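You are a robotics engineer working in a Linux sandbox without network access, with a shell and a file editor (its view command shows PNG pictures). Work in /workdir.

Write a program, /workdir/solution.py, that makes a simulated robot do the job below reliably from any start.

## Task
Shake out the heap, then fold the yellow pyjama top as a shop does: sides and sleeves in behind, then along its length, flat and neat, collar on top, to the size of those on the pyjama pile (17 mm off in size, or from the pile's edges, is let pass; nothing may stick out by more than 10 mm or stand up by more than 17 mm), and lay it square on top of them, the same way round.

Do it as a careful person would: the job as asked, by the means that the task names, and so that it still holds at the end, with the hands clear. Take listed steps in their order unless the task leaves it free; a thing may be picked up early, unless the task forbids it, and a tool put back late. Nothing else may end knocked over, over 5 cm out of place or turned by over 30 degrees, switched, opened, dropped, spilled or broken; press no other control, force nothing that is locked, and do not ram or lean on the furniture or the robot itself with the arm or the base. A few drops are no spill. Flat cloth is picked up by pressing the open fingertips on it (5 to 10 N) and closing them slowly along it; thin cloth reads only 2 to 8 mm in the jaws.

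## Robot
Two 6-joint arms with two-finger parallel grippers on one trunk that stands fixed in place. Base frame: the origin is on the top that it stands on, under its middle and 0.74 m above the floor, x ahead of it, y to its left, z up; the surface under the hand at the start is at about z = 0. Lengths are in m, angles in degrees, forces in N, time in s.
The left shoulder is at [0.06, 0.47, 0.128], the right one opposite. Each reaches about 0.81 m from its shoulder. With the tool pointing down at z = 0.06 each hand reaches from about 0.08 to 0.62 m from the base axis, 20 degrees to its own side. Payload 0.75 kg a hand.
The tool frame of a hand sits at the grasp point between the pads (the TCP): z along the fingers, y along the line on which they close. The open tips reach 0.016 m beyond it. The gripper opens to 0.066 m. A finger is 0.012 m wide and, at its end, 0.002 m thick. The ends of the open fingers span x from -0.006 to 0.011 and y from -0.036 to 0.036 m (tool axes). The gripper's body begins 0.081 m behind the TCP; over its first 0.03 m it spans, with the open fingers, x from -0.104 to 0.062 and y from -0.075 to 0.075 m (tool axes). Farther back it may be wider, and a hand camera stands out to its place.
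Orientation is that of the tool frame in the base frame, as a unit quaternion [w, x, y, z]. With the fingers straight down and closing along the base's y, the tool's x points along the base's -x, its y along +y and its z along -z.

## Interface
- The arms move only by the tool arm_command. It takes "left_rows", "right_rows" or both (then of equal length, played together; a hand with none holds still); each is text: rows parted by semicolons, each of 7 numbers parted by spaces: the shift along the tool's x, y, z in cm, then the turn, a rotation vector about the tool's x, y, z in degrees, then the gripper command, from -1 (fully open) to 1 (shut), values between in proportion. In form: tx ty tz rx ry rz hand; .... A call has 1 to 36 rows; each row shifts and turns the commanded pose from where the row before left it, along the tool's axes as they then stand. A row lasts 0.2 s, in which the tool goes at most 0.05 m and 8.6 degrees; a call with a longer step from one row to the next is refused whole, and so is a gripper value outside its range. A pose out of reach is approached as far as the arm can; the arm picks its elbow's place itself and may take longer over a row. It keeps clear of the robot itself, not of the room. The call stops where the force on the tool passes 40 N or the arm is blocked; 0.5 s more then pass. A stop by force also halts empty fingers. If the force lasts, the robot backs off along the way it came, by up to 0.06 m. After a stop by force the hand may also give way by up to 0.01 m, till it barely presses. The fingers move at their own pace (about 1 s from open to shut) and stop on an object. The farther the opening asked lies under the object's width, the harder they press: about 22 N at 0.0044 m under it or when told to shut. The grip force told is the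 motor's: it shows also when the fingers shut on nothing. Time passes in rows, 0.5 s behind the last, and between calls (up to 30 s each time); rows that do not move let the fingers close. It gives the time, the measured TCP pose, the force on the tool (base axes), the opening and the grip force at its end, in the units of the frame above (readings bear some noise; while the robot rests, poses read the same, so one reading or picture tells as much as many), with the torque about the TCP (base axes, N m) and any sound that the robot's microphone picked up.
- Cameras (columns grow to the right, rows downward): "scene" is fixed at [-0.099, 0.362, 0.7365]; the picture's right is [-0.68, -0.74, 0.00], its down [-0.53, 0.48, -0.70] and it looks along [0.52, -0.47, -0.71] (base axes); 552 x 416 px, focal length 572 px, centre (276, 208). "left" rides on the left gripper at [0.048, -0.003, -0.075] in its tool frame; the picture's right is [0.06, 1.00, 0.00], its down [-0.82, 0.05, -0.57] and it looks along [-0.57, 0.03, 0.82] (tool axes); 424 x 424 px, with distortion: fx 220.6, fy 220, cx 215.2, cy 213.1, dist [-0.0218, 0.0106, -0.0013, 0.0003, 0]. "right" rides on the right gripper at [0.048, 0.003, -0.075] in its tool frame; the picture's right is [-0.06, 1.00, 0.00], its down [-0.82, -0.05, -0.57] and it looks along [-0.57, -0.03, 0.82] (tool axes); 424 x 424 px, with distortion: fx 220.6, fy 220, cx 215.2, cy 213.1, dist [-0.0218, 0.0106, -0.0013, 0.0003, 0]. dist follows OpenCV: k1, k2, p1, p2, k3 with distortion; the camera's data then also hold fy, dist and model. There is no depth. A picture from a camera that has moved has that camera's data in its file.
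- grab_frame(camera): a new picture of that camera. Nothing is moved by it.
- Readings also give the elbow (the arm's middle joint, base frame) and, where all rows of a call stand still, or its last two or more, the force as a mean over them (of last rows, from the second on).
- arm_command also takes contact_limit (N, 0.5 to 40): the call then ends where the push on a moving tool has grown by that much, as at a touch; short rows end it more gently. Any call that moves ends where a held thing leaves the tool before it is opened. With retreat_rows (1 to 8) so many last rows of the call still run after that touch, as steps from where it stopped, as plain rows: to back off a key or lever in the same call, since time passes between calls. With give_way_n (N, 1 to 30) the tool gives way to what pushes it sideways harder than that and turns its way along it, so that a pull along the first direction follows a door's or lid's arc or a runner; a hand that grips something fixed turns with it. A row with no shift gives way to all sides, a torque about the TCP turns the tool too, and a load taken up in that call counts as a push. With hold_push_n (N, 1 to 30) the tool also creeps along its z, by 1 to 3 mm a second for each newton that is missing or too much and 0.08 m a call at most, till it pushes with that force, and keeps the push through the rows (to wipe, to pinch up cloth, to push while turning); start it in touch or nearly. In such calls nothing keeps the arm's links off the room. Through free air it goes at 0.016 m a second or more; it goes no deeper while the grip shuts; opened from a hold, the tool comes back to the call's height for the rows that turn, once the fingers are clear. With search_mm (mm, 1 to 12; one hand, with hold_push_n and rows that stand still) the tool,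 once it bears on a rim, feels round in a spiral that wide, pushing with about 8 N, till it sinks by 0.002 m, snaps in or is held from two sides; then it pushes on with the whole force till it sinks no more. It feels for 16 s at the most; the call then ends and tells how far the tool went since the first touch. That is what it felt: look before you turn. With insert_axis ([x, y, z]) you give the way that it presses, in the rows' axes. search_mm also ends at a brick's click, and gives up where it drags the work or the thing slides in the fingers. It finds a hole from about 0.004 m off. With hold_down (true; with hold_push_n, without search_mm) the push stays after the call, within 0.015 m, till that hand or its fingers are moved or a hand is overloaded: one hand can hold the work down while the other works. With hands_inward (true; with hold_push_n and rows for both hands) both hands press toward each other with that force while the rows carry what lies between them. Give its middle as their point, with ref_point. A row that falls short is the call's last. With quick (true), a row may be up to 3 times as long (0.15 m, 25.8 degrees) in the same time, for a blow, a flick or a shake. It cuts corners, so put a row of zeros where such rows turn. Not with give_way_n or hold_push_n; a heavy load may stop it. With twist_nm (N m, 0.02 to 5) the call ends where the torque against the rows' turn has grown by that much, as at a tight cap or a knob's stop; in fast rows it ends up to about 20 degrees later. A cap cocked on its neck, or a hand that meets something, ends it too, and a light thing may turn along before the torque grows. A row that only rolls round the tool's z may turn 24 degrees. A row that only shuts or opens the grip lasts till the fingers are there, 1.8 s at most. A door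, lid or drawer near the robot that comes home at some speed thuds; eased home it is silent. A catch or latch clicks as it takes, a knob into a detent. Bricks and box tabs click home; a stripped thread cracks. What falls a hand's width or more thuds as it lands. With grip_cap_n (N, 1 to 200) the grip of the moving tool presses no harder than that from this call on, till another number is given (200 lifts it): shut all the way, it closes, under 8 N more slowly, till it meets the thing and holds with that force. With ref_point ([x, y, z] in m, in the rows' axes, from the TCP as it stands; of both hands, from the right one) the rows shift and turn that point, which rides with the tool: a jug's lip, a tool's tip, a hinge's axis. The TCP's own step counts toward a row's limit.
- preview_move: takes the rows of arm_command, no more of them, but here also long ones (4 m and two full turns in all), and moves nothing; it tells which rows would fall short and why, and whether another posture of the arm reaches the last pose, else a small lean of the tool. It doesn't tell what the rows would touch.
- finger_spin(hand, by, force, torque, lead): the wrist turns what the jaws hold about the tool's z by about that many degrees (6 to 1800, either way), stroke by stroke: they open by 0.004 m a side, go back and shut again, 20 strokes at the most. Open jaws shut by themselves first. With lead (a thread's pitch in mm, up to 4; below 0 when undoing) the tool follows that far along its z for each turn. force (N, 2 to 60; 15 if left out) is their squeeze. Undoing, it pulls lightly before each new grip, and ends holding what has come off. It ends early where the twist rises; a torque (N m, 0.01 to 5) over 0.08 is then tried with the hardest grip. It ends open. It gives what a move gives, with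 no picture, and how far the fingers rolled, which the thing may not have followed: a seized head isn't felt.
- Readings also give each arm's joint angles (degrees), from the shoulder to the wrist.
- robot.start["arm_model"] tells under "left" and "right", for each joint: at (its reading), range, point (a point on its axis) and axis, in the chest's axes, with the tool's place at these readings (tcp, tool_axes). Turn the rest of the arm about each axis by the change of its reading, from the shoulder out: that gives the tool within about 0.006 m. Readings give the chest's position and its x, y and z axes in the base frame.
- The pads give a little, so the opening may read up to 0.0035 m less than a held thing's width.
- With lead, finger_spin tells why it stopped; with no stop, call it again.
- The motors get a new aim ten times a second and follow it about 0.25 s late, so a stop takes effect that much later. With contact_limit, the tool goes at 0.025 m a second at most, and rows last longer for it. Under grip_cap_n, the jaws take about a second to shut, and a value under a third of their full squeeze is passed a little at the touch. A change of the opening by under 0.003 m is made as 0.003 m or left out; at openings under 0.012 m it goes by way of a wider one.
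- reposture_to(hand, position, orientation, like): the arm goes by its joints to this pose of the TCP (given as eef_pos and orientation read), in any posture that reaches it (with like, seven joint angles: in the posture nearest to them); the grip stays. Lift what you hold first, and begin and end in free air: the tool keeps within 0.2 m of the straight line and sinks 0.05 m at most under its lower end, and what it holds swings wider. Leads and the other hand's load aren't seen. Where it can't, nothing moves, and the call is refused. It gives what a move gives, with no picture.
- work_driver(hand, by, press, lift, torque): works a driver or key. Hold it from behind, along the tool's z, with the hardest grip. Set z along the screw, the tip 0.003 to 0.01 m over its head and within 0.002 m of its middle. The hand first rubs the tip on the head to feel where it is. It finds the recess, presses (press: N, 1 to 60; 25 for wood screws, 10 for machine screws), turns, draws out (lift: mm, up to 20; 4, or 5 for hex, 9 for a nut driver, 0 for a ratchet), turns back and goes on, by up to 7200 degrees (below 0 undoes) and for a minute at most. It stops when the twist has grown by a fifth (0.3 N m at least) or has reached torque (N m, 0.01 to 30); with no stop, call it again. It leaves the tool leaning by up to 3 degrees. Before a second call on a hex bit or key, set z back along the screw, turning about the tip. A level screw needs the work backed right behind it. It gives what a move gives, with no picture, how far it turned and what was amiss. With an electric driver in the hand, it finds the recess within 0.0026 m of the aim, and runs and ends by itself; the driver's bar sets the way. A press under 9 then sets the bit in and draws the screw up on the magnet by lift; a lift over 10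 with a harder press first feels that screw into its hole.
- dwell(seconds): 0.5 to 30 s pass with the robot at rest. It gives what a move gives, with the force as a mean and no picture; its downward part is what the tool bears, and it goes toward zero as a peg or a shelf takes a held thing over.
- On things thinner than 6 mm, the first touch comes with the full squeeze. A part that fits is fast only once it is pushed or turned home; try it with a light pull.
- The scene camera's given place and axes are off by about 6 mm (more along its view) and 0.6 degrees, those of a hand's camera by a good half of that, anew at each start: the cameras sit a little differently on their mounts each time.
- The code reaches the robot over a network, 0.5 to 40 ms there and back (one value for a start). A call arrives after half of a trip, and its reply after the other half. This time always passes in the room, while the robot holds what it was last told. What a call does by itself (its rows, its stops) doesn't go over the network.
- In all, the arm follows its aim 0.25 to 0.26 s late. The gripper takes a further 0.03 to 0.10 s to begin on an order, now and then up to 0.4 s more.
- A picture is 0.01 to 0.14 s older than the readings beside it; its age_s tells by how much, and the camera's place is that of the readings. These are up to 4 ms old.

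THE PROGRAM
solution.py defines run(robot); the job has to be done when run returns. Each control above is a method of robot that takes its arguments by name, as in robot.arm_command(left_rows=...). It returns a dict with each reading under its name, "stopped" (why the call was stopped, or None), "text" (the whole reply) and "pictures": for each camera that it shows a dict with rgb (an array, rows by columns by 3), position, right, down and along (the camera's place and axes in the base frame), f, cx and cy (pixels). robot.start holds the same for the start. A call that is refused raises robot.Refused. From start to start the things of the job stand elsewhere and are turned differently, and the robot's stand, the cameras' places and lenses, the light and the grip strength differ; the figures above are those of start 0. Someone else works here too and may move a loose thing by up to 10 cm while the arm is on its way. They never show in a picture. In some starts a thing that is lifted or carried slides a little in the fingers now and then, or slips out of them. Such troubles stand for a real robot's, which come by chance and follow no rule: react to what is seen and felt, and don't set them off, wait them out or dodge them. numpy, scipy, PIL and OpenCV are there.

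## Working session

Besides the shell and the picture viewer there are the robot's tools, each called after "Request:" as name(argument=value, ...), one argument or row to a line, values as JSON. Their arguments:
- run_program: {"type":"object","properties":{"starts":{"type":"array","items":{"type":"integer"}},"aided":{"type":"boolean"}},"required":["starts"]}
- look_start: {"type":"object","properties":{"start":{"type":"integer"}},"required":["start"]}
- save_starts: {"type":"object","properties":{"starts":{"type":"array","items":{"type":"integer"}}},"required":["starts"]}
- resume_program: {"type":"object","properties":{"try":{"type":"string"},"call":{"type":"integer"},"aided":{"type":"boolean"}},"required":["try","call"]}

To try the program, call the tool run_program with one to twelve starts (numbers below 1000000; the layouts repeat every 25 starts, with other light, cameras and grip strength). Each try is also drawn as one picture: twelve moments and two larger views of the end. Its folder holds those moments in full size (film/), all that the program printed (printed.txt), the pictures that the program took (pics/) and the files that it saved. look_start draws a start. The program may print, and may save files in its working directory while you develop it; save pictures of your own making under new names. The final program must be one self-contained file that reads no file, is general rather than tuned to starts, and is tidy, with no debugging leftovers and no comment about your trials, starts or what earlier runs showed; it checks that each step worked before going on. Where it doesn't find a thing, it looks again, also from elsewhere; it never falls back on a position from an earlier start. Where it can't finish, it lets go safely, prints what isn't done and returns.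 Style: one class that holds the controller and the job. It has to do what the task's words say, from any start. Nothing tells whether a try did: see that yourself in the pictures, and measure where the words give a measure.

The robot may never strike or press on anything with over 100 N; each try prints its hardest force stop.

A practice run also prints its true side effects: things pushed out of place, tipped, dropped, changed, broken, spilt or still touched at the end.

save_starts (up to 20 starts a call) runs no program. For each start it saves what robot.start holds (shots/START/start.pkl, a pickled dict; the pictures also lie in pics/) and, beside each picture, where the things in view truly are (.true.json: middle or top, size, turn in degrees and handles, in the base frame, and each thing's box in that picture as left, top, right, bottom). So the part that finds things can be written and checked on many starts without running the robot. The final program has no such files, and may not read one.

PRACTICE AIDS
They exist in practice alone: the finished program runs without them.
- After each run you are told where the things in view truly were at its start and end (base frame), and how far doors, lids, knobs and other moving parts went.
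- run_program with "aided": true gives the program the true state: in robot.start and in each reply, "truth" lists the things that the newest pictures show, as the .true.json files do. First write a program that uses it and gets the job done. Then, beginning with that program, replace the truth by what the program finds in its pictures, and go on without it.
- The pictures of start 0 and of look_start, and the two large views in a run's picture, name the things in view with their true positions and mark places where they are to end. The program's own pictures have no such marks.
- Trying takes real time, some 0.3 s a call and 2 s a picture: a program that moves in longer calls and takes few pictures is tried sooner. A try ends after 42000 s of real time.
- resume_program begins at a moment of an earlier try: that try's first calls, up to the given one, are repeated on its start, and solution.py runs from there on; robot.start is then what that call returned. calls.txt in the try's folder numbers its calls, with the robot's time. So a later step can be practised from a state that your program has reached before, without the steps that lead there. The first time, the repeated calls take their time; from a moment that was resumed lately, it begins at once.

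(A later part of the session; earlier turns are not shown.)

```bash
cd /workdir/dev; cat devrun.py; cat tail.py; cat v9.py 2>/dev/null
```

```text
import inspect, os, pickle, time, traceback
TAGS = {"see_heap": "heap", "see_top": "top", "see_sides": "sides", "see_strip": "strip", "see_pack": "pack", "see_stack": "laid", "find_pile": "pile", "find_stack": "final", "see_tangle": "tangle"}
STAGES = ("spread_heap", "shake_open", "lay_by_hem", "lay_across", "smooth_sleeve", "fold_point", "fold_length", "lay_on_pile", "slide", "put_down", "draw_out", "tuck")


def caller(names):
    return next((f.function for f in inspect.stack(0) if f.function in names), "?")


def brief(d):
    return {k: np.round(v, 3) if isinstance(v, (float, np.floating, np.ndarray)) else v for k, v in d.items() if k not in ("local", "outline", "patch", "white")} if isinstance(d, dict) else d


class Dev(Job):
    def __init__(self, robot):
        super().__init__(robot)
        self.log, self.t0, self.n, self.last_truth, self.calls = open("log.txt", "a"), time.time(), 0, None, 0
        self.piles = {}
        np.set_printoptions(precision=4, suppress=True, linewidth=250, legacy="1.25")
        for name in ("square_end", "bared", "overhangs", "straight", "way_into_reach"):
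            globals()[name] = self.logged(globals().setdefault("_" + name, globals()[name]), name)
        for name in ("see_top", "find_pile", "find_stack", "see_pack"):
            setattr(self, name, self.logged(getattr(self, name), name))
        globals()["print"] = lambda *a, **k: __import__("builtins").print(*a, **k) if k else (self.note("PRINT", *a), __import__("builtins").print(*a))

    def logged(self, f, name):
        def g(*a, **k):
            out = f(*a, **k)
            self.note(name.upper(), brief(out))
            return out
        return g

    def note(self, *things):
        print(f"[{self.reply['time_s']:.1f} {time.time() - self.t0:.0f} #{self.calls}]", *things, file=self.log, flush=True)

    def see_truth(self, reply):
        for t in reply.get("truth") or []:
            if "yellow" in t["name"]: self.last_truth = t
            elif "folded" in t["name"]: self.piles[t["centre"][2] > 0.02] = (t["centre"], t["yaw"])

    def send(self, paths, **options):
        stopped = super().send(paths, **options)
        self.calls += 1
        self.see_truth(self.reply)
        self.note("  ", len(next(iter(paths.values()))), options or "", *(f"{h[0]} {self.tips(h).round(3)} e{(1000 * (self.reading(h)[0] - self.sent[h][0])).round()} F{self.reply[h + '_force']} g{self.gap(h)}" for h in paths), stopped or "")
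        if stopped: self.note("STOP", caller(STAGES), stopped)
        return stopped

    def press_and_close(self, hand, *a):
        super().press_and_close(hand, *a)
        self.note("PINCH", caller(STAGES), hand, self.gap(hand))

    def carry(self, *legs, **options):
        super().carry(*legs, **options)
        if caller(STAGES) in ("lay_on_pile", "shake_open", "draw_out"): self.glance(caller(STAGES)[:5])

    def put_down(self):
        self.note("PUT DOWN", traceback.format_exc()); self.glance("mishap")
        super().put_down()

    def settle(self, hand):
        super().settle(hand); self.calls += 1

    def take(self, camera):
        reply = self.robot.grab_frame(camera=camera); self.calls += 1
        self.see_truth(reply)
        robot, self.robot = self.robot, type("R", (), {"grab_frame": staticmethod(lambda camera: reply)})
        picture = super().take(camera)
        self.robot = robot
        return picture

    def survey(self, *a):
        return self.keep(TAGS.get(caller(TAGS), "x"), super().survey(*a))

    def look_down(self, *a):
        return self.keep(TAGS.get(caller(TAGS), "x"), super().look_down(*a))

    def look_over_edges(self, *a):
        return self.keep("laid", super().look_over_edges(*a))

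    def keep(self, tag, pictures):
        self.n += 1
        pickle.dump(dict(pics=[{k: v for k, v in p.items() if k != "layers"} for p in pictures], truth=self.last_truth, piles=self.piles, errors=self.errors, pile=self.pile, home=self.home), open(f"k{self.n:03d}_{tag}.pkl", "wb"))
        self.note("KEEP", self.n, tag, {k: v for k, v in (self.last_truth or {}).items() if k not in ("name", "box")}, "PILES", self.piles)
        return pictures

    def glance(self, tag):
        self.keep("g_" + tag, [self.take(c) for c in ("scene",) + HANDS])


def run(robot):
    job = Dev(robot)
    s = int(os.getcwd().split("start")[-1].split("_")[0])
    v = variant(s); globals().update(v); job.note(s, v)
    try:
        job.work(); print("done")
    except (RuntimeError, robot.Refused) as e:
        job.note(traceback.format_exc()); print("failed", e); job.give_up()
    except Exception as e:
        job.note(traceback.format_exc()); print("BUG", e)
    print(s, "real", round(time.time() - job.t0))


def run(robot):
    job = Job(robot)
    try:
        job.work()
        print("The top lies folded on the pile.")
    except (RuntimeError, robot.Refused) as trouble:
        job.give_up()
        print(f"Not done: {job.undone}, and what follows it, since {trouble}.")


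def variant(s):
    order = [0, 2, 3, 4, 5, 7, 8, 11, 14, 15, 20, 23]
    k = order.index(s % 25) if s % 25 in order else s % 12
    v = dict(ATTEMPTS=1, LEEWAY=0.05, EVEN=0.04, CORNER_SKEW=40.0, CORNER_BACK=-0.003, SHORTENING=0.022, PULL=0.0, LANDING=0.008)
    v.update(HEM_ALLOWANCE=(0.012, 0.02)[k % 2], CUFF_AT=((0.318, 0.329)[k // 2 % 2], 0.247), EXTRA_LENGTH=(0.008, 0.013, 0.018)[k % 3])
    v.update(COLLAR_PINCH=(Pinch(0.02, 0.038, 4, True), Pinch(0.018, 0.036, 0, False))[k // 6], PAT_LEVEL=(0.012, 0.004)[k // 3 % 2])
    return v
```

```bash
cd /workdir/dev; sed -n 1,380p job.py
```

```text
class Job:
    """Drives the two arms and their cameras through the job."""

    def __init__(self, robot):
        self.robot, self.reply = robot, robot.start
        self.errors = {camera: np.zeros(12) for camera in HANDS + ("scene",)}
        self.sent = {hand: self.reading(hand) for hand in HANDS}
        self.opening = {hand: FULL_OPENING for hand in HANDS}
        self.pressed = set()  # Hands whose aim has shifted by pressing.
        self.cloth = None  # The top as last seen, until it is touched.
        self.free_end = None  # The heading toward the end by which the top is best shaken open.
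        self.home = self.pile = None  # Where the pile belongs, and where it is.
        self.undone = "shaking out the heap"

    # ---- Arms. Plans are made in true poses; the arms are told, and read, poses that carry their joints' errors.

    def reading(self, hand):
        return vec(*self.reply[hand + "_eef_pos"]), Rotation.from_quat(np.roll(self.reply[hand + "_orientation"], -1)).as_matrix()

    def with_errors(self, hand, pose, sign):
        return forward_kinematics(hand, inverse_kinematics(hand, *pose) + sign * np.degrees(self.errors[hand][:6]))[:2]

    def aim(self, hand):
        """The true pose that the hand was last sent to."""
        return self.with_errors(hand, self.sent[hand], 1)

    def tips(self, hand):
        """Where the fingertips truly are."""
        p, R = self.with_errors(hand, self.reading(hand), 1)
        return p + TIP * R[:, 2]

    def here(self, hand):
        """The fingertips' place and the axes that the hand was last sent to."""
        p, R = self.aim(hand)
        return p + TIP * R[:, 2], R

    def gap(self, hand):
        return self.reply[hand + "_finger_gap"]

    def send(self, paths, **options):
        """Plays a list of true poses with openings per hand; returns why it was stopped, if it was."""
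        reach = 3 if options.get("quick") else 1
        rows, ends = {hand: [] for hand in paths}, {hand: [] for hand in paths}
        last = {hand: self.sent[hand] for hand in paths}
        for steps in zip(*paths.values()):
            goals = {hand: self.with_errors(hand, step[:2], -1) for hand, step in zip(paths, steps)}
            parts = max(rows_between(last[hand], goals[hand], 0.0495 * reach, 8.5 * reach) for hand in paths)
            for hand, step in zip(paths, steps):
                for p, R in [between(last[hand], goals[hand], k / parts) for k in range(1, parts + 1)]:
                    q, S = last[hand]
                    numbers = (*(100 * (p - q) @ S), *np.degrees(rotvec(S.T @ R)), 1 - 2 * step[2] / FULL_OPENING)
                    rows[hand].append(" ".join(f"{number:.4f}" for number in numbers))
                    ends[hand].append(((p, R), step[2]))
                    last[hand] = p, R
        for first in range(0, max(map(len, rows.values())), 36):
            self.reply = self.robot.arm_command(**{hand + "_rows": "; ".join(rows[hand][first:first + 36]) for hand in paths}, **options)
            for hand in paths:
                self.sent[hand], self.opening[hand] = ends[hand][first:first + 36][-1]
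            if self.reply["stopped"]:
                self.sent.update({hand: self.reading(hand) for hand in paths})
                return self.reply["stopped"]
        return None

    def route(self, legs, start=None):
        """Poses, row by row, along straight legs; raises where an arm cannot follow or the hands come too near.

        A leg maps hands to (fingertip position, axes, opening), and may hold a "pace" (m a row) and a least number of "rows".
        """
        hands = [hand for hand in HANDS if any(hand in leg for leg in legs)]
        now = {hand: (start or {}).get(hand) or (*self.aim(hand), self.opening[hand]) for hand in HANDS}
        paths = {hand: [] for hand in hands}
        for leg in legs:
            goals = dict(now)
            rolls = {hand: inverse_kinematics(hand, *now[hand][:2])[5] for hand in hands}
            for lean in range(0, 45, 4):
                for hand in set(hands) & set(leg):
                    tips, R, opening = leg[hand]
                    goals[hand] = (*reaching(hand, tips, turn(along(-90 * SIDE[hand] - 90), lean) @ R, rolls[hand]), opening)
                if clearance(goals["left"][:2], goals["right"][:2]) > 0.03:
                    break
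            count = max(leg.get("rows", 1), *(rows_between(now[hand], goals[hand], leg.get("pace", 0.047), 8.2 * max(1, leg.get("pace", 0) / 0.05))
                                              for hand in hands))
            for hand in hands:
                for k in range(1, count + 1):
                    p, R = between(now[hand], goals[hand], k / count)
                    R = leant_into_reach(hand, p, R, 0.2, rolls[hand])
                    rolls[hand] = inverse_kinematics(hand, p, R)[5]
                    paths[hand].append((p, R, goals[hand][2]))
            now = goals
        if not self.apart(paths):
            raise RuntimeError("the hands would meet")
        return paths

    def apart(self, paths):
        count = max(map(len, paths.values()))
        left, right = (paths.get(hand) or [self.aim(hand)] * count for hand in HANDS)
        return all(np.linalg.norm(a[0] - b[0]) > 0.45 or clearance(a[:2], b[:2]) > 0.015 for a, b in zip(left, right))

    def move(self, *legs, **options):
        return self.send(self.route(legs), **options)

    def swing(self, goals):
        """Takes empty hands through free air, by their joints, to (TCP, axes, opening)."""
        ends = {hand: (inverse_kinematics(hand, *self.aim(hand)), inverse_kinematics(hand, *goal[:2])) for hand, goal in goals.items()}

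        def poses(hand, count):
            return [forward_kinematics(hand, off_the_wall(hand, q))[:2] for q in np.linspace(*ends[hand], count + 1)]

        count = max(1, *(math.ceil(1.05 * sum(rows_between(a, b, 0.00495, 0.85) for a, b in zip(way, way[1:])) / 10)
                         for way in (poses(hand, 4) for hand in goals)))
        paths = {hand: [(*pose, goals[hand][2]) for pose in poses(hand, count)[1:]] for hand in goals}
        if len(paths) == 2 and not self.apart(paths):
            first = next((hand for hand in HANDS if self.apart({hand: paths[hand]})), None)
            if first is None:
                raise RuntimeError("the hands would meet")
            self.swing({first: goals[first]})
            return self.swing({hand: goals[hand] for hand in goals if hand != first})
        if self.send(paths):
            raise RuntimeError("a hand was held up on its way")
        for hand in goals:
            if hand in self.pressed or np.linalg.norm(self.reading(hand)[0] - self.sent[hand][0]) > 0.02:
                self.settle(hand)

    # ---- Cameras.

    def take(self, camera):
        picture = dict(self.robot.grab_frame(camera=camera)["pictures"][camera], camera=camera)
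        picture["position"], picture["axes"] = vec(*picture["position"]), camera_axes(picture)
        if camera in HANDS:
            picture["joints"] = vec(*self.reply[camera + "_joint angles"])[[0, 1, 3, 4, 5, 6]] * JOINT_SIGN[camera]
        return picture

    def placed(self, picture):
        picture["place"], picture["view"] = corrected_camera(picture, self.errors[picture["camera"]])
        picture["layers"] = colour_layers(picture)
        return picture

    def view_from(self, views):
        """Pictures from poses (TCP, axes) of one hand or both."""
        self.swing({hand: (*pose, FULL_OPENING) for hand, pose in views.items()})
        return [self.take(hand) for hand in views]

    def park(self, *hands):
        self.swing({hand: (*view_pose(hand, vec(0.33, 0.33 * SIDE[hand], 0.34), vec(0.33, 0.0, 0.0)), FULL_OPENING) for hand in hands})

    def settle(self, hand):
        """Restates the hand's aim outright, as pressing shifts it by an amount that is not told."""
        p, R = self.sent[hand]
        self.reply = self.robot.reposture_to(hand=hand, position=p.tolist(), orientation=np.roll(Rotation.from_matrix(R).as_quat(), 1).tolist(),
                                             like=list(self.reply[hand + "_joint angles"]))
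        self.pressed.discard(hand)

    def take_bearings(self):
        """Looks at the table from many sides, and finds the errors of the joints from what the pictures have in common."""
        pictures = []
        for rounds in range(3):
            for hand in HANDS:
                self.park(*HANDS)
                for pose in bearing_views(hand, rounds):
                    pictures += self.view_from({hand: pose})
                pictures.append(self.take("scene"))
            self.errors, support = calibrate(pictures)
            if min(support[hand] for hand in HANDS) > 500:
                return [self.placed(picture) for picture in pictures if picture["camera"] in HANDS]
        raise RuntimeError("the cameras show too little to take their bearings from")

    def survey(self, centre, radius=0.25, level=0.0):
        """Pictures of the table round a centre, by both hands."""
        pictures, height = [], min(0.38, level + 0.05 + 1.3 * radius)
        for ahead, across in ((-1, -0.3), (0, 0.3), (1, 0.0)):
            pictures += self.view_from({
                hand: view_pose(hand, vec(centre[0] - 0.03 + 0.4 * ahead * radius, centre[1] + (0.09 + 0.32 * radius) * SIDE[hand], height),
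                                vec(centre[0] + 0.55 * ahead * radius, centre[1] - across * radius * SIDE[hand], level))
                for hand in HANDS})
        return [self.placed(picture) for picture in pictures]

    def look_down(self, centre, level):
        """Pictures by the right hand from all round a place that is too far for the left."""
        pictures = []
        for ahead, across in ((-0.1, 0.0), (0.0, 0.09), (-0.02, -0.1), (0.05, 0.0)):
            target = vec(centre[0], centre[1], level)
            pictures += self.view_from({"right": view_pose("right", target + (ahead, across, 0.25), target)})
        return [self.placed(picture) for picture in pictures]

    def look(self, centre, radius, height, level=0.0):
        """The top as it lies now, outlined at a height; where it is not all in view, looks from elsewhere too."""
        pictures = self.survey(centre, radius, level)
        for elsewhere in ((0.35, 0.05), (0.35, -0.2), (0.35, 0.25), None):
            self.cloth = cloth_in(pictures, height)
            if self.cloth["whole"]:
                return self.cloth
            if elsewhere:
                pictures += self.survey(elsewhere)
        raise RuntimeError("the yellow top is not to be seen")

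    # ---- Taking hold of cloth, carrying it and letting it go.

    def pinch(self, grasps, style=EDGE_PINCH, goals=None, level=0.0, doubt=0.0):
        """Presses the open fingertips on the cloth and closes them along it, deeper in after a miss.

        A grasp is (point of the edge, direction into the cloth), on a surface at `level` or up to `doubt` higher.
        Returns how far from the edge each hand holds.
        """
        grasps = {hand: (edge + (level + doubt) * UP, inward) for hand, (edge, inward) in grasps.items()}
        axes, poses = pinch_axes(grasps, style.depth * style.sweep, style.tilt, goals), {}
        for hand, (edge, inward) in grasps.items():
            closing = axes[hand][:, 1] * np.sign(axes[hand][:, 1] @ inward)
            inward, sweep = unit(closing * (1, 1, 0)), style.opening / 2 * closing * (1, 1, -1)
            poses[hand] = edge + style.depth * inward - sweep + 0.005 * UP, inward, style.sweep * sweep
        self.swing({hand: (*reaching(hand, poses[hand][0] + 0.12 * UP, R), style.opening) for hand, R in axes.items()})
        cloth, self.cloth = self.cloth, None
        if cloth and not doubt and bared(cloth, [self.placed(self.take(hand)) for hand in grasps]) > 0.001:
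            raise RuntimeError("the top has been moved")
        self.move({hand: (poses[hand][0] + 0.025 * UP, R, style.opening) for hand, R in axes.items()})
        depths = {}
        for hand, R in axes.items():
            centre, inward, sweep = poses[hand]
            for deeper, aside in ((0, 0), (0.004, 0.004), (0.008, -0.004), (0.013, 0)):
                tips = centre + deeper * inward + aside * np.cross(UP, inward)
                self.move({hand: (tips + 0.016 * UP, R, style.opening)}, {"rows": 2, hand: (tips, R, style.opening)})
                self.press_and_close(hand, sweep, doubt)
                if 0.0015 <= self.gap(hand) < 0.02:
                    depths[hand] = style.depth + deeper
                    break
                place, opening = self.here(hand)[0], self.gap(hand) + 0.02
                self.move({hand: (place, R, opening)}, {hand: (place + 0.02 * UP, R, opening)})
            else:
                raise RuntimeError("the fingers get no hold on the cloth")
        return depths

    def press_and_close(self, hand, shift, doubt):
        (p, R), opening = self.aim(hand), self.opening[hand]
        count = max(6, round(opening / 0.0075))
        path = [(p, R, opening)] * (5 + round(doubt / 0.004))
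        path += [(p + min(k, count) / count * shift, R, opening * max(0, 1 - (k - 1) / count)) for k in range(1, count + 3)]
        self.pressed.add(hand)
        if self.send({hand: path}, hold_push_n=PRESS, insert_axis=(-R[2]).round(4).tolist()):
            self.send({hand: [(*self.aim(hand), 0.0)]})
        else:
            p, R = self.sent[hand]
            self.sent[hand] = vec(p[0], p[1], self.reading(hand)[0][2] - 0.005), R

    def holds(self, hand):
        return self.opening[hand] < 0.01 and self.gap(hand) > 0.0006

    def carry(self, *legs, **options):
        paths = self.route(legs)
        if self.send(paths, **options) or not all(map(self.holds, paths)):
            raise RuntimeError("the cloth has slipped or caught")

    def shifted(self, shift, hands=HANDS):
        """A leg that moves shut hands alike."""
        return {"rows": 2, **{hand: (self.here(hand)[0] + shift, self.here(hand)[1], 0.0) for hand in hands}}

    def let_go(self, aways, opening=0.035, rise=0.04):
        """Opens the fingers and draws them away and up."""
        now = {hand: self.here(hand) for hand in aways}
        self.move({hand: (p, R, opening) for hand, (p, R) in now.items()},
                  {"rows": 2, "pace": 0.02, **{hand: (p + aways[hand] + rise * UP, R, opening) for hand, (p, R) in now.items()}},
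                  {hand: (p + aways[hand] + 0.12 * UP, R, opening) for hand, (p, R) in now.items()})

    def put_down(self):
        """Lowers whatever the hands still hold, trailing it if it hangs, and takes them up, open."""
        holding = [hand for hand in HANDS if self.holds(hand)]
        for hand in HANDS:
            if hand not in holding and (self.opening[hand] < 0.01 or self.here(hand)[0][2] < 0.1):
                with contextlib.suppress(RuntimeError):
                    self.let_go({hand: 0.03 * SIDE[hand] * along(90)})
                    self.park(hand)
        if holding:
            middle = np.mean([self.here(hand)[0] for hand in holding], 0)
            if middle[2] > 0.2:
                middle[:2], shift = (0.5 if middle[0] < 0.35 else 0.2, 0.07), -middle
            else:
                shift = -middle
            middle[2] = min(middle[2], 0.025 + self.level_at(middle))
            with contextlib.suppress(RuntimeError):
                self.move(self.shifted(middle + shift, holding))
            self.send({hand: [(*self.aim(hand), 0.035)] for hand in holding})
            self.let_go({hand: 0.0 for hand in holding})

    def persist(self, look, act):
        """Looks, and acts on what is seen; after a miss or a slip lets go and does both again."""
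        for last in (False, False, True):
            seen = look()
            try:
                act(seen)
                return seen
            except RuntimeError as trouble:
                if last:
                    raise
                print(f"While {self.undone}, {trouble}.")
                self.put_down()

    def pair(self, centre, span, axes, facing=0.0, **more):
        """A leg that takes the shut hands to either side of a point, turned together to face a heading."""
        return {**more, **{hand: (vec(*centre) + SIDE[hand] * span / 2 * along(facing + 90), turn(UP, facing) @ axes[hand], 0.0)
                           for hand in HANDS}}

    def take_end(self, end, left_side, half, goal, facing_there=0.0):
        """Pinches a square end with both hands, the left one on the given side of it, so that they can take it to a goal.

        Returns the hands' axes as for facing straight ahead, the heading they face, and how deep they hold.
        """
        facing = wrapped(end["heading"] + 90 - 90 * left_side)
        depths = self.pinch({hand: (spot(end, 0.0, left_side * SIDE[hand] * half), along(end["heading"])) for hand in HANDS},
                            goals={hand: (vec(*goal[:2], 0) + SIDE[hand] * half * along(facing_there + 90), facing_there - facing)
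                                   for hand in HANDS})
        return {hand: turn(UP, -facing) @ self.here(hand)[1] for hand in HANDS}, facing, depths

    def hang(self, centre, span, axes, facing):
        """Lifts the cloth until it hangs free, and turns it to face straight ahead."""
        turning = ((1, 0.0, 0.14), (0.7, 0.03, 0.26), (0.35, 0.05, 0.36)) if abs(facing) > 45 else ()
        self.carry(self.shifted(0.05 * UP), *(self.pair((0.34, y, z), span, axes, share * facing) for share, y, z in turning),
                   self.pair(centre, span, axes))

    def shake(self, centre, span, axes):
        self.carry(*(self.pair(centre + ahead * along(0), span, axes, pace=0.15) for ahead in (0.06, -0.06, 0.06, -0.06, 0.0)), quick=True)

    # ---- The pile. Only the right arm reaches it where it belongs, so it is slid to the middle for the laying on, and back.

    def level_at(self, point, margin=0.02):
        """The height of what lies under a point or within a margin of it: the pile or the table."""
        over = self.pile and np.all(np.abs(seen_from(self.pile, point)) < vec(self.pile["length"], self.pile["width"]) / 2 + margin)
        return PILE_TOP if over else 0.0

    def find_pile(self, expected):
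        """Looks at the pile from close by; where it is not as expected, searches within the right arm's reach."""
        places = [vec(x, y, 0) for y in (-0.38, -0.12) for x in (0.25, 0.45)]
        for place in ([expected["middle"]] if expected else []) + places:
            for _ in range(2):
                pile = pile_in(self.look_down(place, PILE_TOP))
                if pile is None:
                    break
                if pile["fit"] > 0.75 and np.linalg.norm(pile["middle"] - place) < 0.06:
                    return pile
                place = pile["middle"]
        raise RuntimeError("the pile is not to be seen")

    def find_stack(self, expected):
        """The pile's pose, going by the yellow top that lies on it."""
        for place in (expected["middle"], (expected["middle"] + self.home["middle"]) / 2, vec(0.35, -0.2, 0)):
            patch = cloth_in(self.look_down(place, PILE_TOP), PILE_TOP + 0.014)["patch"]
            end = area(patch) > 0.03 and square_end(patch, expected["width"], 0.15, expected["heading"])
            if end:
                return dict(expected, middle=spot(end, end["length"] / 2, 0), heading=end["heading"])
        raise RuntimeError("the top is not to be seen on the pile")

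    def slide(self, goal):
        """Slides the pile along an arc toward a goal pose, with two open fingertips against its side."""
        way, planned = possible_way(self.pile, goal)
        for hand, poses in planned:
            self.park(*HANDS)
            (start, first), back = poses[0], unit(poses[-2][0] - poses[-1][0])
            self.swing({hand: (*reaching(hand, start + 0.14 * UP, first), FULL_OPENING)})
            stopped = (self.move({hand: (start + 0.02 * UP, first, FULL_OPENING)}, {"rows": 2, hand: (start, first, FULL_OPENING)})
                       or self.move(*({"pace": 0.014, hand: (p, R, FULL_OPENING)} for p, R in poses[1:])))
            place, R = self.here(hand)
            self.move({hand: (place + 0.025 * back + 0.01 * UP, R, FULL_OPENING)}, {hand: (place + 0.03 * back + 0.14 * UP, R, FULL_OPENING)})
            if stopped:
                break
        self.pile = slid(self.pile, way)

    def bring_pile(self, goal, find):
        """Slides the pile to a goal pose, again where it is seen to have fallen short."""
        for _ in range(3):
            if near(self.pile, goal):
                return
            self.slide(goal)
            self.pile = find(self.pile)
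        if not near(self.pile, goal):
            raise RuntimeError("the pile does not slide as it should")

    # ---- Shaking out and laying flat.

    def see_heap(self, earlier):
        cloth = cloth_in(earlier, 0.02)
        centre = centre_of(self.look(centre_of(cloth["patch"]) if cloth["whole"] else (0.33, 0.0), 0.25, 0.02)["patch"])
        pictures = self.survey(centre, 0.15)
        sharp, rough = footprint(earlier + pictures), footprint(pictures)
```

```bash
cd /workdir/dev; sed -n 380,726p job.py
```

```text
        sharp, rough = footprint(earlier + pictures), footprint(pictures)
        self.cloth = dict(self.cloth, patch=sharp if area(sharp) > 0.7 * area(rough) else rough, height=0.006)
        return self.cloth["patch"]

    def spread_heap(self, patch):
        """Takes the heap by the cuffs that poke out at its far ends, shakes it out and lays it down."""
        ends = dict(zip(HANDS, sorted(far_ends(patch), key=lambda end: -end[1])))
        inward = {hand: tip_of(patch, end) for hand, end in ends.items()}
        self.pinch({hand: (vec(*ends[hand], 0) + 0.018 * inward[hand], np.cross(UP, inward[hand])) for hand in HANDS}, CUFF_PINCH)
        axes = {hand: turn_to(inward[hand], 90) @ self.here(hand)[1] for hand in HANDS}
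        self.carry(self.shifted(0.06 * UP))
        y, span = 0.04, 0.43
        try:
            self.carry(self.pair((0.33, y, 0.25), 0.30, axes), self.pair((0.38, y, 0.45), span, axes))
            self.shake(vec(0.38, y, 0.45), span, axes)
            self.carry(*(self.pair((x, y, z), span, axes) for x, z in ((0.58, 0.38), (0.55, 0.31), (0.21, 0.02))))
            self.let_go({hand: 0.03 * SIDE[hand] * along(90) for hand in HANDS})
        except RuntimeError:
            self.put_down()

    def see_tangle(self):
        cloth = self.look((0.36, 0.0), 0.25, 0.008)
        centre = centre_of(cloth["patch"])
        level = self.level_at(centre)
        return self.look(centre, 0.18, level + 0.012, level)["patch"] if level else cloth["patch"]

    def fetch(self, patch):
        """Takes the top, wherever it lies, by one end with one hand, shakes it and trails it over the open table."""
        edge = outline(patch)
        self.free_end = 90.0 if self.free_end is None else self.free_end + 25.0
        end = vec(*edge[np.argmax(edge @ along(self.free_end)[:2])], 0)
        inward, hand = tip_of(patch, end[:2], 0.06), "left" if np.linalg.norm(end - SHOULDER["left"]) < 0.74 else "right"
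        lowest, highest = (self.level_at(end + 0.03 * inward, margin) for margin in (-0.01, 0.04))
        self.free_end += 75.0
        self.park(*HANDS)
        self.pinch({hand: (end, inward)}, TOP_LAYER_PINCH, level=lowest, doubt=highest - lowest + 0.02)
        self.free_end, (place, R), top = None, self.here(hand), vec(0.44, 0.12 + 0.1 * SIDE[hand], 0.48)
        self.carry(self.shifted(0.06 * UP, [hand]), {hand: ((place + top) / 2 + 0.08 * UP, R, 0.0)}, {hand: (top, R, 0.0)})
        self.carry(*({"pace": 0.15, hand: (top + ahead * along(0), R, 0.0)} for ahead in (0.06, -0.06, 0.06, -0.06, 0.0)), quick=True)
        self.carry(*({"pace": 0.04, hand: (p, R, 0.0)} for p in (top + (0.1, 0, -0.08), vec(0.2, 0.12, 0.02))))
        self.let_go({hand: -0.025 * along(0)})

    def shake_open(self, patch):
        """Takes the top, however it lies, by two corners; stretches and shakes it, and lays it so that its other end falls open."""
        edge, ends = outline(patch), far_ends(patch)
        if any(self.level_at(point, 0.03) for point in edge[::10]):
            raise RuntimeError("the top lies against the pile")
        if self.free_end is not None:
            corners = [edge[np.argmax(edge @ along(self.free_end + skew)[:2])] for skew in (-45, 45)]
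            ends = corners if np.linalg.norm(corners[0] - corners[1]) > 0.14 else ends
        ends = min((dict(zip(HANDS, (vec(*end, 0) for end in order))) for order in itertools.permutations(ends)),
                   key=lambda ends: max(np.linalg.norm(ends[hand] - SHOULDER[hand]) for hand in HANDS))
        facing, span = heading_of(ends["left"] - ends["right"]) - 90, np.clip(np.linalg.norm(ends["left"] - ends["right"]) - 0.03, 0.15, 0.42)
        facing, self.free_end = wrapped(facing), None
        self.pinch({hand: (end, tip_of(patch, end[:2])) for hand, end in ends.items()}, LOOSE_PINCH,
                   {hand: (vec(0.3, 0.1 + SIDE[hand] * span / 2, 0), -facing) for hand in HANDS}, doubt=0.02)
        axes = {hand: upright(turn(UP, -facing) @ self.here(hand)[1]) for hand in HANDS}
        centre = vec(0.4, 0.08, 0.46)
        self.hang(centre, span, axes, facing)
        self.shake(centre, span, axes)
        if span < BODY_WIDTH - 0.03:
            self.move(self.pair(centre, BODY_WIDTH - 0.02, axes), contact_limit=9)
            span = np.linalg.norm(self.tips("left") - self.tips("right")) - 0.01
            self.shake(centre, span, axes)
        self.carry(*(self.pair((x, 0.09, z), span, axes, pace=0.04) for x, z in ((0.56, 0.42), (0.55, 0.36), (0.2, 0.02))))
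        self.let_go({hand: -0.025 * along(0) for hand in HANDS})
        self.free_end = 0.0

    def lay_by_hem(self, top, left_side, hem_far):
        """Hangs the top from its hem, shakes it and lays it along the table, clear of the pile."""
        half, y = top["width"] / 2 - 0.016, np.clip(self.home["outline"][:, 1].max() + 0.296, 0.045, 0.062 if hem_far else 0.1)
        span, (first, last, way) = 2 * half + 0.012, (0.097, 0.535, 1) if hem_far else (0.62, 0.18, -1)
        axes, facing, _ = self.take_end(top, left_side, half, (min(first, last), y))
        if abs(facing) > 45:
            axes = {hand: upright(axes[hand]) for hand in HANDS}
        centre = vec(0.3 if hem_far else 0.45, y, 0.47)
        self.hang(centre, span, axes, facing)
        self.shake(centre, span, axes)
        self.carry(self.pair((first, y, 0.45), span, axes, rows=7), self.pair((first, y, 0.45), span, axes, rows=3),
                   self.pair((first + way * 0.03, y, 0.4), span, axes, rows=2),
                   self.pair((last - way * 0.03, y, 0.035), span, axes, pace=0.04), self.pair((last, y, 0.008), span, axes, rows=2))
        self.let_go({hand: 0.025 * way * along(0) for hand in HANDS})
        self.free_end = 180.0 if hem_far else 0.0

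    def lay_across(self, top, left_side):
        """Puts the hem down a quarter turn round, where each hand can take the corner that the other had."""
        half = top["width"] / 2 - 0.016
        axes, facing, _ = self.take_end(top, left_side, half, (0.34, 0.1), -90.0)
        axes, span = {hand: upright(axes[hand]) for hand in HANDS}, 2 * half + 0.012
        turning = ((0.08, 0.43, -30), (0.13, 0.44, -60), (0.2, 0.42, -90), (0.17, 0.33, -90), (0.2, 0.19, -90), (0.02, 0.03, -90))
        self.carry(self.shifted(0.05 * UP), self.pair((0.36, 0.05, 0.36), span, axes, facing),
                   *(self.pair((0.34, y, z), span, axes, heading) for y, z, heading in turning),
                   self.pair((0.34, -0.01, 0.01), span, axes, -90, rows=2))
        self.let_go({hand: 0.025 * along(-90) for hand in HANDS})
        self.free_end = 90.0

    def smooth_sleeve(self, top, side):
        """Holds the body down with one hand and strokes a sleeve outward with the other, which turns back a curled cuff."""
        hand = hand_for(top, side)
        holder, level = OTHER[hand], 0.01 * UP
        start, goal, hold = spot(top, 0.345, 0.115 * side), spot(top, 0.305, 0.27 * side), spot(top, 0.345, -0.085 * side)
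        spots, openings = {hand: start, holder: hold}, {hand: 0.03, holder: 0.05}
        axes = pinch_axes({hand: (start, np.cross(UP, goal - start)), holder: (hold, along(top["heading"]))})

        def leg(places, **more):
            return {**more, **{each: (place, axes[each], openings[each]) for each, place in places.items()}}

        self.swing({each: (*reaching(each, spots[each] + 0.13 * UP, axes[each]), openings[each]) for each in HANDS})
        self.move(leg({each: spots[each] + 0.03 * UP for each in HANDS}), leg({holder: hold + 0.005 * UP, hand: start + level}, rows=2))
        self.pressed.update(HANDS)
        self.send({holder: [(*self.aim(holder), openings[holder])] * 4}, hold_push_n=12, hold_down=True,
                  insert_axis=(-axes[holder][2]).round(4).tolist())
        self.move(leg({hand: 0.35 * start + 0.65 * goal + level}, pace=0.02), leg({hand: goal + 0.02 * UP}, pace=0.01))
        self.move(leg({each: self.here(each)[0] + 0.13 * UP for each in HANDS}))

    def see_top(self, laid):
        """The top by its hem, or None if no hem shows. `laid` tells how it was last put down: "along", "across" or otherwise."""
        cloth = self.look((0.36, 0.05), 0.25, 0.002)
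        top = square_end(cloth["patch"], BODY_WIDTH, {"along": 0.22, "across": 0.07}.get(laid, 0.14), self.free_end if laid else None)
        if not top or top["fit"] < 0.8 or abs(top["width"] - BODY_WIDTH) > 0.035 or laid == "along" and top["length"] < FLAT_LENGTH - 0.03:
            return None
        return dict(top, face_up=area(cloth["white"]) > MOON_AREA,
                    curled=[side for side in (1, -1) if (side * top["local"][:, 1]).max() < SLEEVE_REACH])

    def lay_anew(self, top, laid, misses):
        """Takes the top up and lays it down in the most telling way that the hands can set about; returns how it was laid."""
        patch = self.cloth["patch"]
        ways = [(None, self.shake_open, patch), (None, self.fetch, patch)]
        if top:
            left_side = 1 if laid == "across" or top["face_up"] else -1
            facing = abs(wrapped(top["heading"] + 90 - 90 * left_side))
            ways[:0] = ([("along", self.lay_by_hem, top, left_side, abs(top["heading"]) < 135)] * (facing < 115)
                        + [("across", self.lay_across, top, -left_side)] * (facing > 65))
        for way in ways[min(max(0, misses - 1), len(ways) - 1):]:
            try:
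                way[1](*way[2:])
                return way[0]
            except RuntimeError:
                if self.cloth is None or way is ways[-1]:
                    raise

    def lay_flat(self):
        """Lays the top by its hem, one way and the other, until it lies flat, front down, with its collar toward the robot."""
        laid, misses = None, 0
        for _ in range(14):
            try:
                top = self.see_top(laid)
                if top and laid == "along" and top["curled"]:
                    for side in top["curled"]:
                        self.smooth_sleeve(top, side)
                    top = self.see_top(laid)
                if top and laid == "along" and ready_to_fold(top):
                    return top
                laid, misses = self.lay_anew(top, laid, misses), 0
            except RuntimeError as trouble:
                print(f"While {self.undone}, {trouble}.")
                laid, misses = None, misses + 1
                self.put_down()
        raise RuntimeError("the top does not come to lie flat")

    # ---- Folding.

    def fold_point(self, top, side, start, goal, rise, level):
        """Pinches the edge at (length, aside) on one side, and lays that point of the edge at the goal."""
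        hand, inward = hand_for(top, side), -side * along(top["heading"] + 90)
        self.park(*HANDS)
        depth = self.pinch({hand: (spot(top, start[0], side * start[1]), inward)})[hand]
        place, R = self.here(hand)
        self.carry(*({"pace": 0.035, hand: (p, R, 0.0)} for p in arch(place, spot(top, goal[0], side * (goal[1] + depth), level), rise)))
        self.let_go({hand: 0.02 * inward}, 0.028)

    def see_sides(self, top):
        return seen_from(top, outline(self.look(spot(top, 0.21, 0), 0.22, 0.004)["patch"]))

    def fold_sides(self, top):
        """Folds the sides in over the back, first at the hem and then by the sleeves."""
        width = self.home["width"]
        for side in (1, -1):
            goal = 0.025, width - HEM_ALLOWANCE - top["width"] / 2
            self.persist(lambda: self.see_sides(top),
                         lambda local: self.fold_point(top, side, (0.025, breadth(local, side, 0.025)), goal, 0.068, 0.012))
        for side, level, allowance in zip((1, -1), (0.016, 0.022), SLEEVE_ALLOWANCES):
            goal, rise = (CUFF_LENGTH, width - allowance - CUFF_REACH), 0.85 * (CUFF_REACH - width / 2 - EDGE_PINCH.depth)
            self.persist(lambda: self.see_sides(top), lambda local: self.fold_point(top, side, cuff_of(local, side), goal, rise, level))

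    def see_strip(self, top):
        strip = square_end(self.look(spot(top, 0.21, 0), 0.2, 0.009)["patch"], self.home["width"], 0.3, top["heading"])
        if not strip or strip["length"] < FLAT_LENGTH - 0.01 or not straight(strip, self.home["width"], 0.08):
            raise RuntimeError("the sides have not come to lie straight")
        return strip

    def fold_length(self, strip):
        """Lays the hem over toward the shoulders, midway between the sides there."""
        lower_half = strip["length"] - self.home["length"] - EXTRA_LENGTH
        (middle, width), there = cross_section(strip["local"], 0.03), cross_section(strip["local"], 2 * lower_half - 0.03)[0]
        half = width / 2 - HEM_INSET
        depths = self.take_end(dict(strip, middle=spot(strip, 0.0, middle)), -1, half, spot(strip, 0.38, 0))[2]
        arches = {hand: arch(self.here(hand)[0], spot(strip, 2 * lower_half - depths[hand] - 0.002, there - SIDE[hand] * half, 0.022), 0.135)
                  for hand in HANDS}
        self.carry(*({"pace": 0.04, **{hand: (p, self.here(hand)[1], 0.0) for hand, p in zip(arches, places)}} for places in zip(*arches.values())))
        self.let_go({hand: 0.01 * along(strip["heading"]) for hand in HANDS}, 0.03)

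    def see_pack(self, strip):
        """The folded top by its fold, and how far from that its hem lies."""
        patch = self.look(spot(strip, 0.32, 0), 0.11, 0.014)["patch"]
        pack = square_end(patch, self.home["width"], 0.17, strip["heading"])
        if not pack or abs(pack["length"] - self.home["length"] - EXTRA_LENGTH + 0.008) > 0.02 or not straight(pack, self.home["width"], 0.06):
            raise RuntimeError("the top has not come to the pile's size")
        return dict(pack, hem=strip["length"] - pack["length"] - FOLD_ALLOWANCE, hem_width=cross_section(strip["local"], 0.03)[1],
                    outline=outline(patch))

    # ---- Laying it on the pile.

    def lay_on_pile(self, pack):
        """Lifts the folded top by all the layers of its open end, which turns its front up, and lays it on the pile from the fold on."""
        pile, length = self.pile, pack["hem"] - 0.028
        middle, width = cross_section(pack["local"], length + 0.01)
        inner = min(pack["hem_width"], width - 0.012) / 2 - 0.024
        skew = np.clip(math.degrees(math.asin(min(1.0, (width / 2 + 0.007 - inner) / 0.059))), 38, 54)
        inward = {hand: along(pack["heading"] + 180 - SIDE[hand] * skew) for hand in HANDS}
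        grasps = {hand: (spot(pack, length, middle - SIDE[hand] * inner) - CORNER_PINCH.depth * inward[hand], inward[hand]) for hand in HANDS}
        self.pinch(grasps, CORNER_PINCH, {hand: (spot(pile, 0.05, 0.075 * SIDE[hand]), pile["heading"] - heading_of(grasps[hand][1]))
                                          for hand in HANDS})
        held = {hand: seen_from(pack, self.tips(hand)) - (0, middle) for hand in HANDS}
        axes = {hand: turn(UP, -heading_of(grasps[hand][1])) @ upright(self.here(hand)[1]) for hand in HANDS}
        hang = np.mean([held[hand][0] for hand in HANDS])

        def leg(frame, ahead, high, twist=0.0, **more):
            return {"pace": 0.03, **more, **{hand: (spot(frame, ahead + held[hand][0] - hang, TAUT * SIDE[hand] - held[hand][1], high),
                                                    turn(UP, frame["heading"] + SIDE[hand] * twist) @ axes[hand], 0.0) for hand in HANDS}}

        lift = {"middle": spot(pack, hang, middle), "heading": pack["heading"] + 180}
        self.carry(self.shifted(0.04 * UP + 0.005 * along(lift["heading"])), leg(lift, 0.25 * hang, 0.65 * hang + 0.02, -skew / 2),
                   leg(lift, 0.7 * hang, hang + PILE_TOP + 0.04))
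        fold = pack["length"] - SHORTENING - 1.5 * pile["length"]
        landing, last, skew = fold - LANDING, fold + hang, UNTWIST * skew
        over = leg(pile, landing - 0.005, PILE_TOP + hang + 0.03)
        self.carry(over, dict(over, rows=3))
        self.carry(leg(pile, landing + 0.005, PILE_TOP + hang - 0.005),
                   *(leg(pile, landing + share * (last - landing), PILE_TOP + LAY_LEVEL + high * hang, share * skew)
                     for share, high in ((0.55, 0.58), (0.92, 0.12), (1, 0))),
                   leg(pile, last, PILE_TOP + LAY_LEVEL, skew, rows=2))
        self.let_go({hand: BRUSH * along(pile["heading"] + SIDE[hand] * skew) for hand in HANDS}, 0.032, 0.008)
        self.free_end = pile["heading"]

    def look_over_edges(self, pile):
        """Pictures from right above each edge of the pile, which show truly what overhangs it at whatever height."""
        self.park("left")
        corners = vec(-1, 1, 1, 1, 1, -1, -1, -1).reshape(4, 2) * (pile["length"] / 2, pile["width"] / 2)
        cells, pictures = seen_from(pile, plan_points(0.0)) / np.abs(corners[0]), []
        for a, b in zip(corners, np.roll(corners, 1, axis=0)):
            edge = np.linspace(spot(pile, *a, PILE_TOP + 0.015), spot(pile, *b, PILE_TOP + 0.015), 9)
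            points = np.vstack([edge + 0.02 * along(heading) for heading in (0, 90, 180, 270)])
            picture, = self.view_from({"right": overhead_pose("right", edge.mean(0) + 0.25 * UP, points)})
            picture["trust"] = 1 + 30 * (cells @ np.sign((a + b).round(6)) >= np.abs(cells).max(2)).astype(np.uint8)
            pictures.append(self.placed(picture))
        return pictures

    def see_stack(self):
        """The outline of the top on the pile, as seen from the pile's middle; notes where the pile shows that it has shifted."""
        pictures = self.look_over_edges(self.pile)
        bare = largest_patch(plan(pictures, PILE_TOP - 0.002)[0][..., 1] > 0.5)
        if bare.any():
            shift = np.maximum(0.0, overhangs(self.pile, seen_from(self.pile, outline(bare))) - 0.003) @ (1, -1)
            self.pile = dict(self.pile, middle=spot(self.pile, *shift))
        self.cloth = cloth_in(pictures, PILE_TOP + 0.016)
        if area(self.cloth["white"]) < MOON_AREA:
            raise RuntimeError("the top's front does not show")
        return seen_from(self.pile, outline(self.cloth["patch"]))

    def draw_out(self, local):
        """Draws the upper half by the shoulders toward the pile's end, which rolls the fold in by less, until both ends lie alike."""
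        pile, ahead = self.pile, along(self.pile["heading"])
        (middle, tips), (collar, fold) = collar_tips(local), overhangs(pile, local)[0]
        way = spot(pile, (fold - collar) / 1.6, -middle) - pile["middle"]
        if np.linalg.norm(way) < 0.007:
            return
        if not TOP_LAYER_PINCH.sweep:
            way -= TOP_LAYER_PINCH.opening / 2 * ahead
        self.park("right")
        self.pinch({hand: (spot(pile, *tips[hand]), -ahead) for hand in HANDS}, TOP_LAYER_PINCH, level=PILE_TOP + 0.006)
        arches = {hand: arch(self.tips(hand), vec(*(self.tips(hand) + way)[:2], PILE_TOP + 0.016), DRAW_RISE) for hand in HANDS}
        self.carry(*({hand: (p, self.here(hand)[1], 0.0) for hand, p in zip(arches, places)} for places in zip(*arches.values())))
        self.let_go({hand: 0.022 * ahead for hand in HANDS}, 0.03, 0.012)

    def pat(self):
        """Pats the top flat with the open fingertips."""
        self.park("right")
        for length in PATS:
            spots = {hand: spot(self.pile, length, 0.058 * SIDE[hand], PILE_TOP) for hand in HANDS}
            axes = pinch_axes({hand: (place, along(self.pile["heading"])) for hand, place in spots.items()})
            self.swing({hand: (*reaching(hand, place + 0.1 * UP, axes[hand]), 0.055) for hand, place in spots.items()})
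            self.move(*({"rows": 3, **{hand: (place + high * UP, axes[hand], 0.055) for hand, place in spots.items()}}
                        for high in (0.045, 0.013, 0.013, 0.1)))

    def true_up(self):
        """Draws and pats the top on the pile until it lies square with it and is of its size."""
        for _ in range(3):
            self.persist(self.see_stack, self.draw_out)
            self.pat()
            fault = fault_of(self.pile, self.see_stack())
            if not fault:
                return
        raise RuntimeError(fault)

    # ---- The job.

    def fold_and_stack(self):
        self.undone = "laying the top flat"
        top = self.lay_flat()
        self.undone = "folding the top"
        self.fold_sides(top)
        strip = self.persist(lambda: self.see_strip(top), self.fold_length)
        pack = self.see_pack(strip)
        self.undone = "laying the top on the pile"
        expected, self.pile = self.pile, self.find_pile(self.pile)
        if not near(self.pile, expected):
            self.home = self.pile
        self.bring_pile(slid(self.pile, way_into_reach(self.pile, pack["outline"][::5])), self.find_pile)
        self.persist(lambda: self.see_pack(strip), self.lay_on_pile)
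        self.true_up()

    def work(self):
        pictures = self.take_bearings()
        self.home = self.pile = self.find_pile(pile_in(pictures))
        self.persist(lambda: self.see_heap(pictures), self.spread_heap)
        for attempt in range(ATTEMPTS):
            try:
                self.fold_and_stack()
                break
            except RuntimeError as trouble:
                if attempt == ATTEMPTS - 1:
                    raise
                print(f"While {self.undone}, {trouble}: shaking it out anew.")
                self.put_down()
                self.persist(self.see_tangle, self.fetch)
                self.pile = self.find_pile(self.pile)
                self.bring_pile(self.home, self.find_pile)
        self.undone = "sliding the pile back to its place"
        self.bring_pile(self.home, self.find_stack)
        self.park(*HANDS)

    def give_up(self):
        """Lets go of the top, puts the pile back and takes the hands clear, each as far as it can be done."""
        for step in (self.put_down, lambda: self.pile and self.bring_pile(self.home, lambda expected: expected), lambda: self.park(*HANDS)):
            with contextlib.suppress(RuntimeError, self.robot.Refused):
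                step()
```

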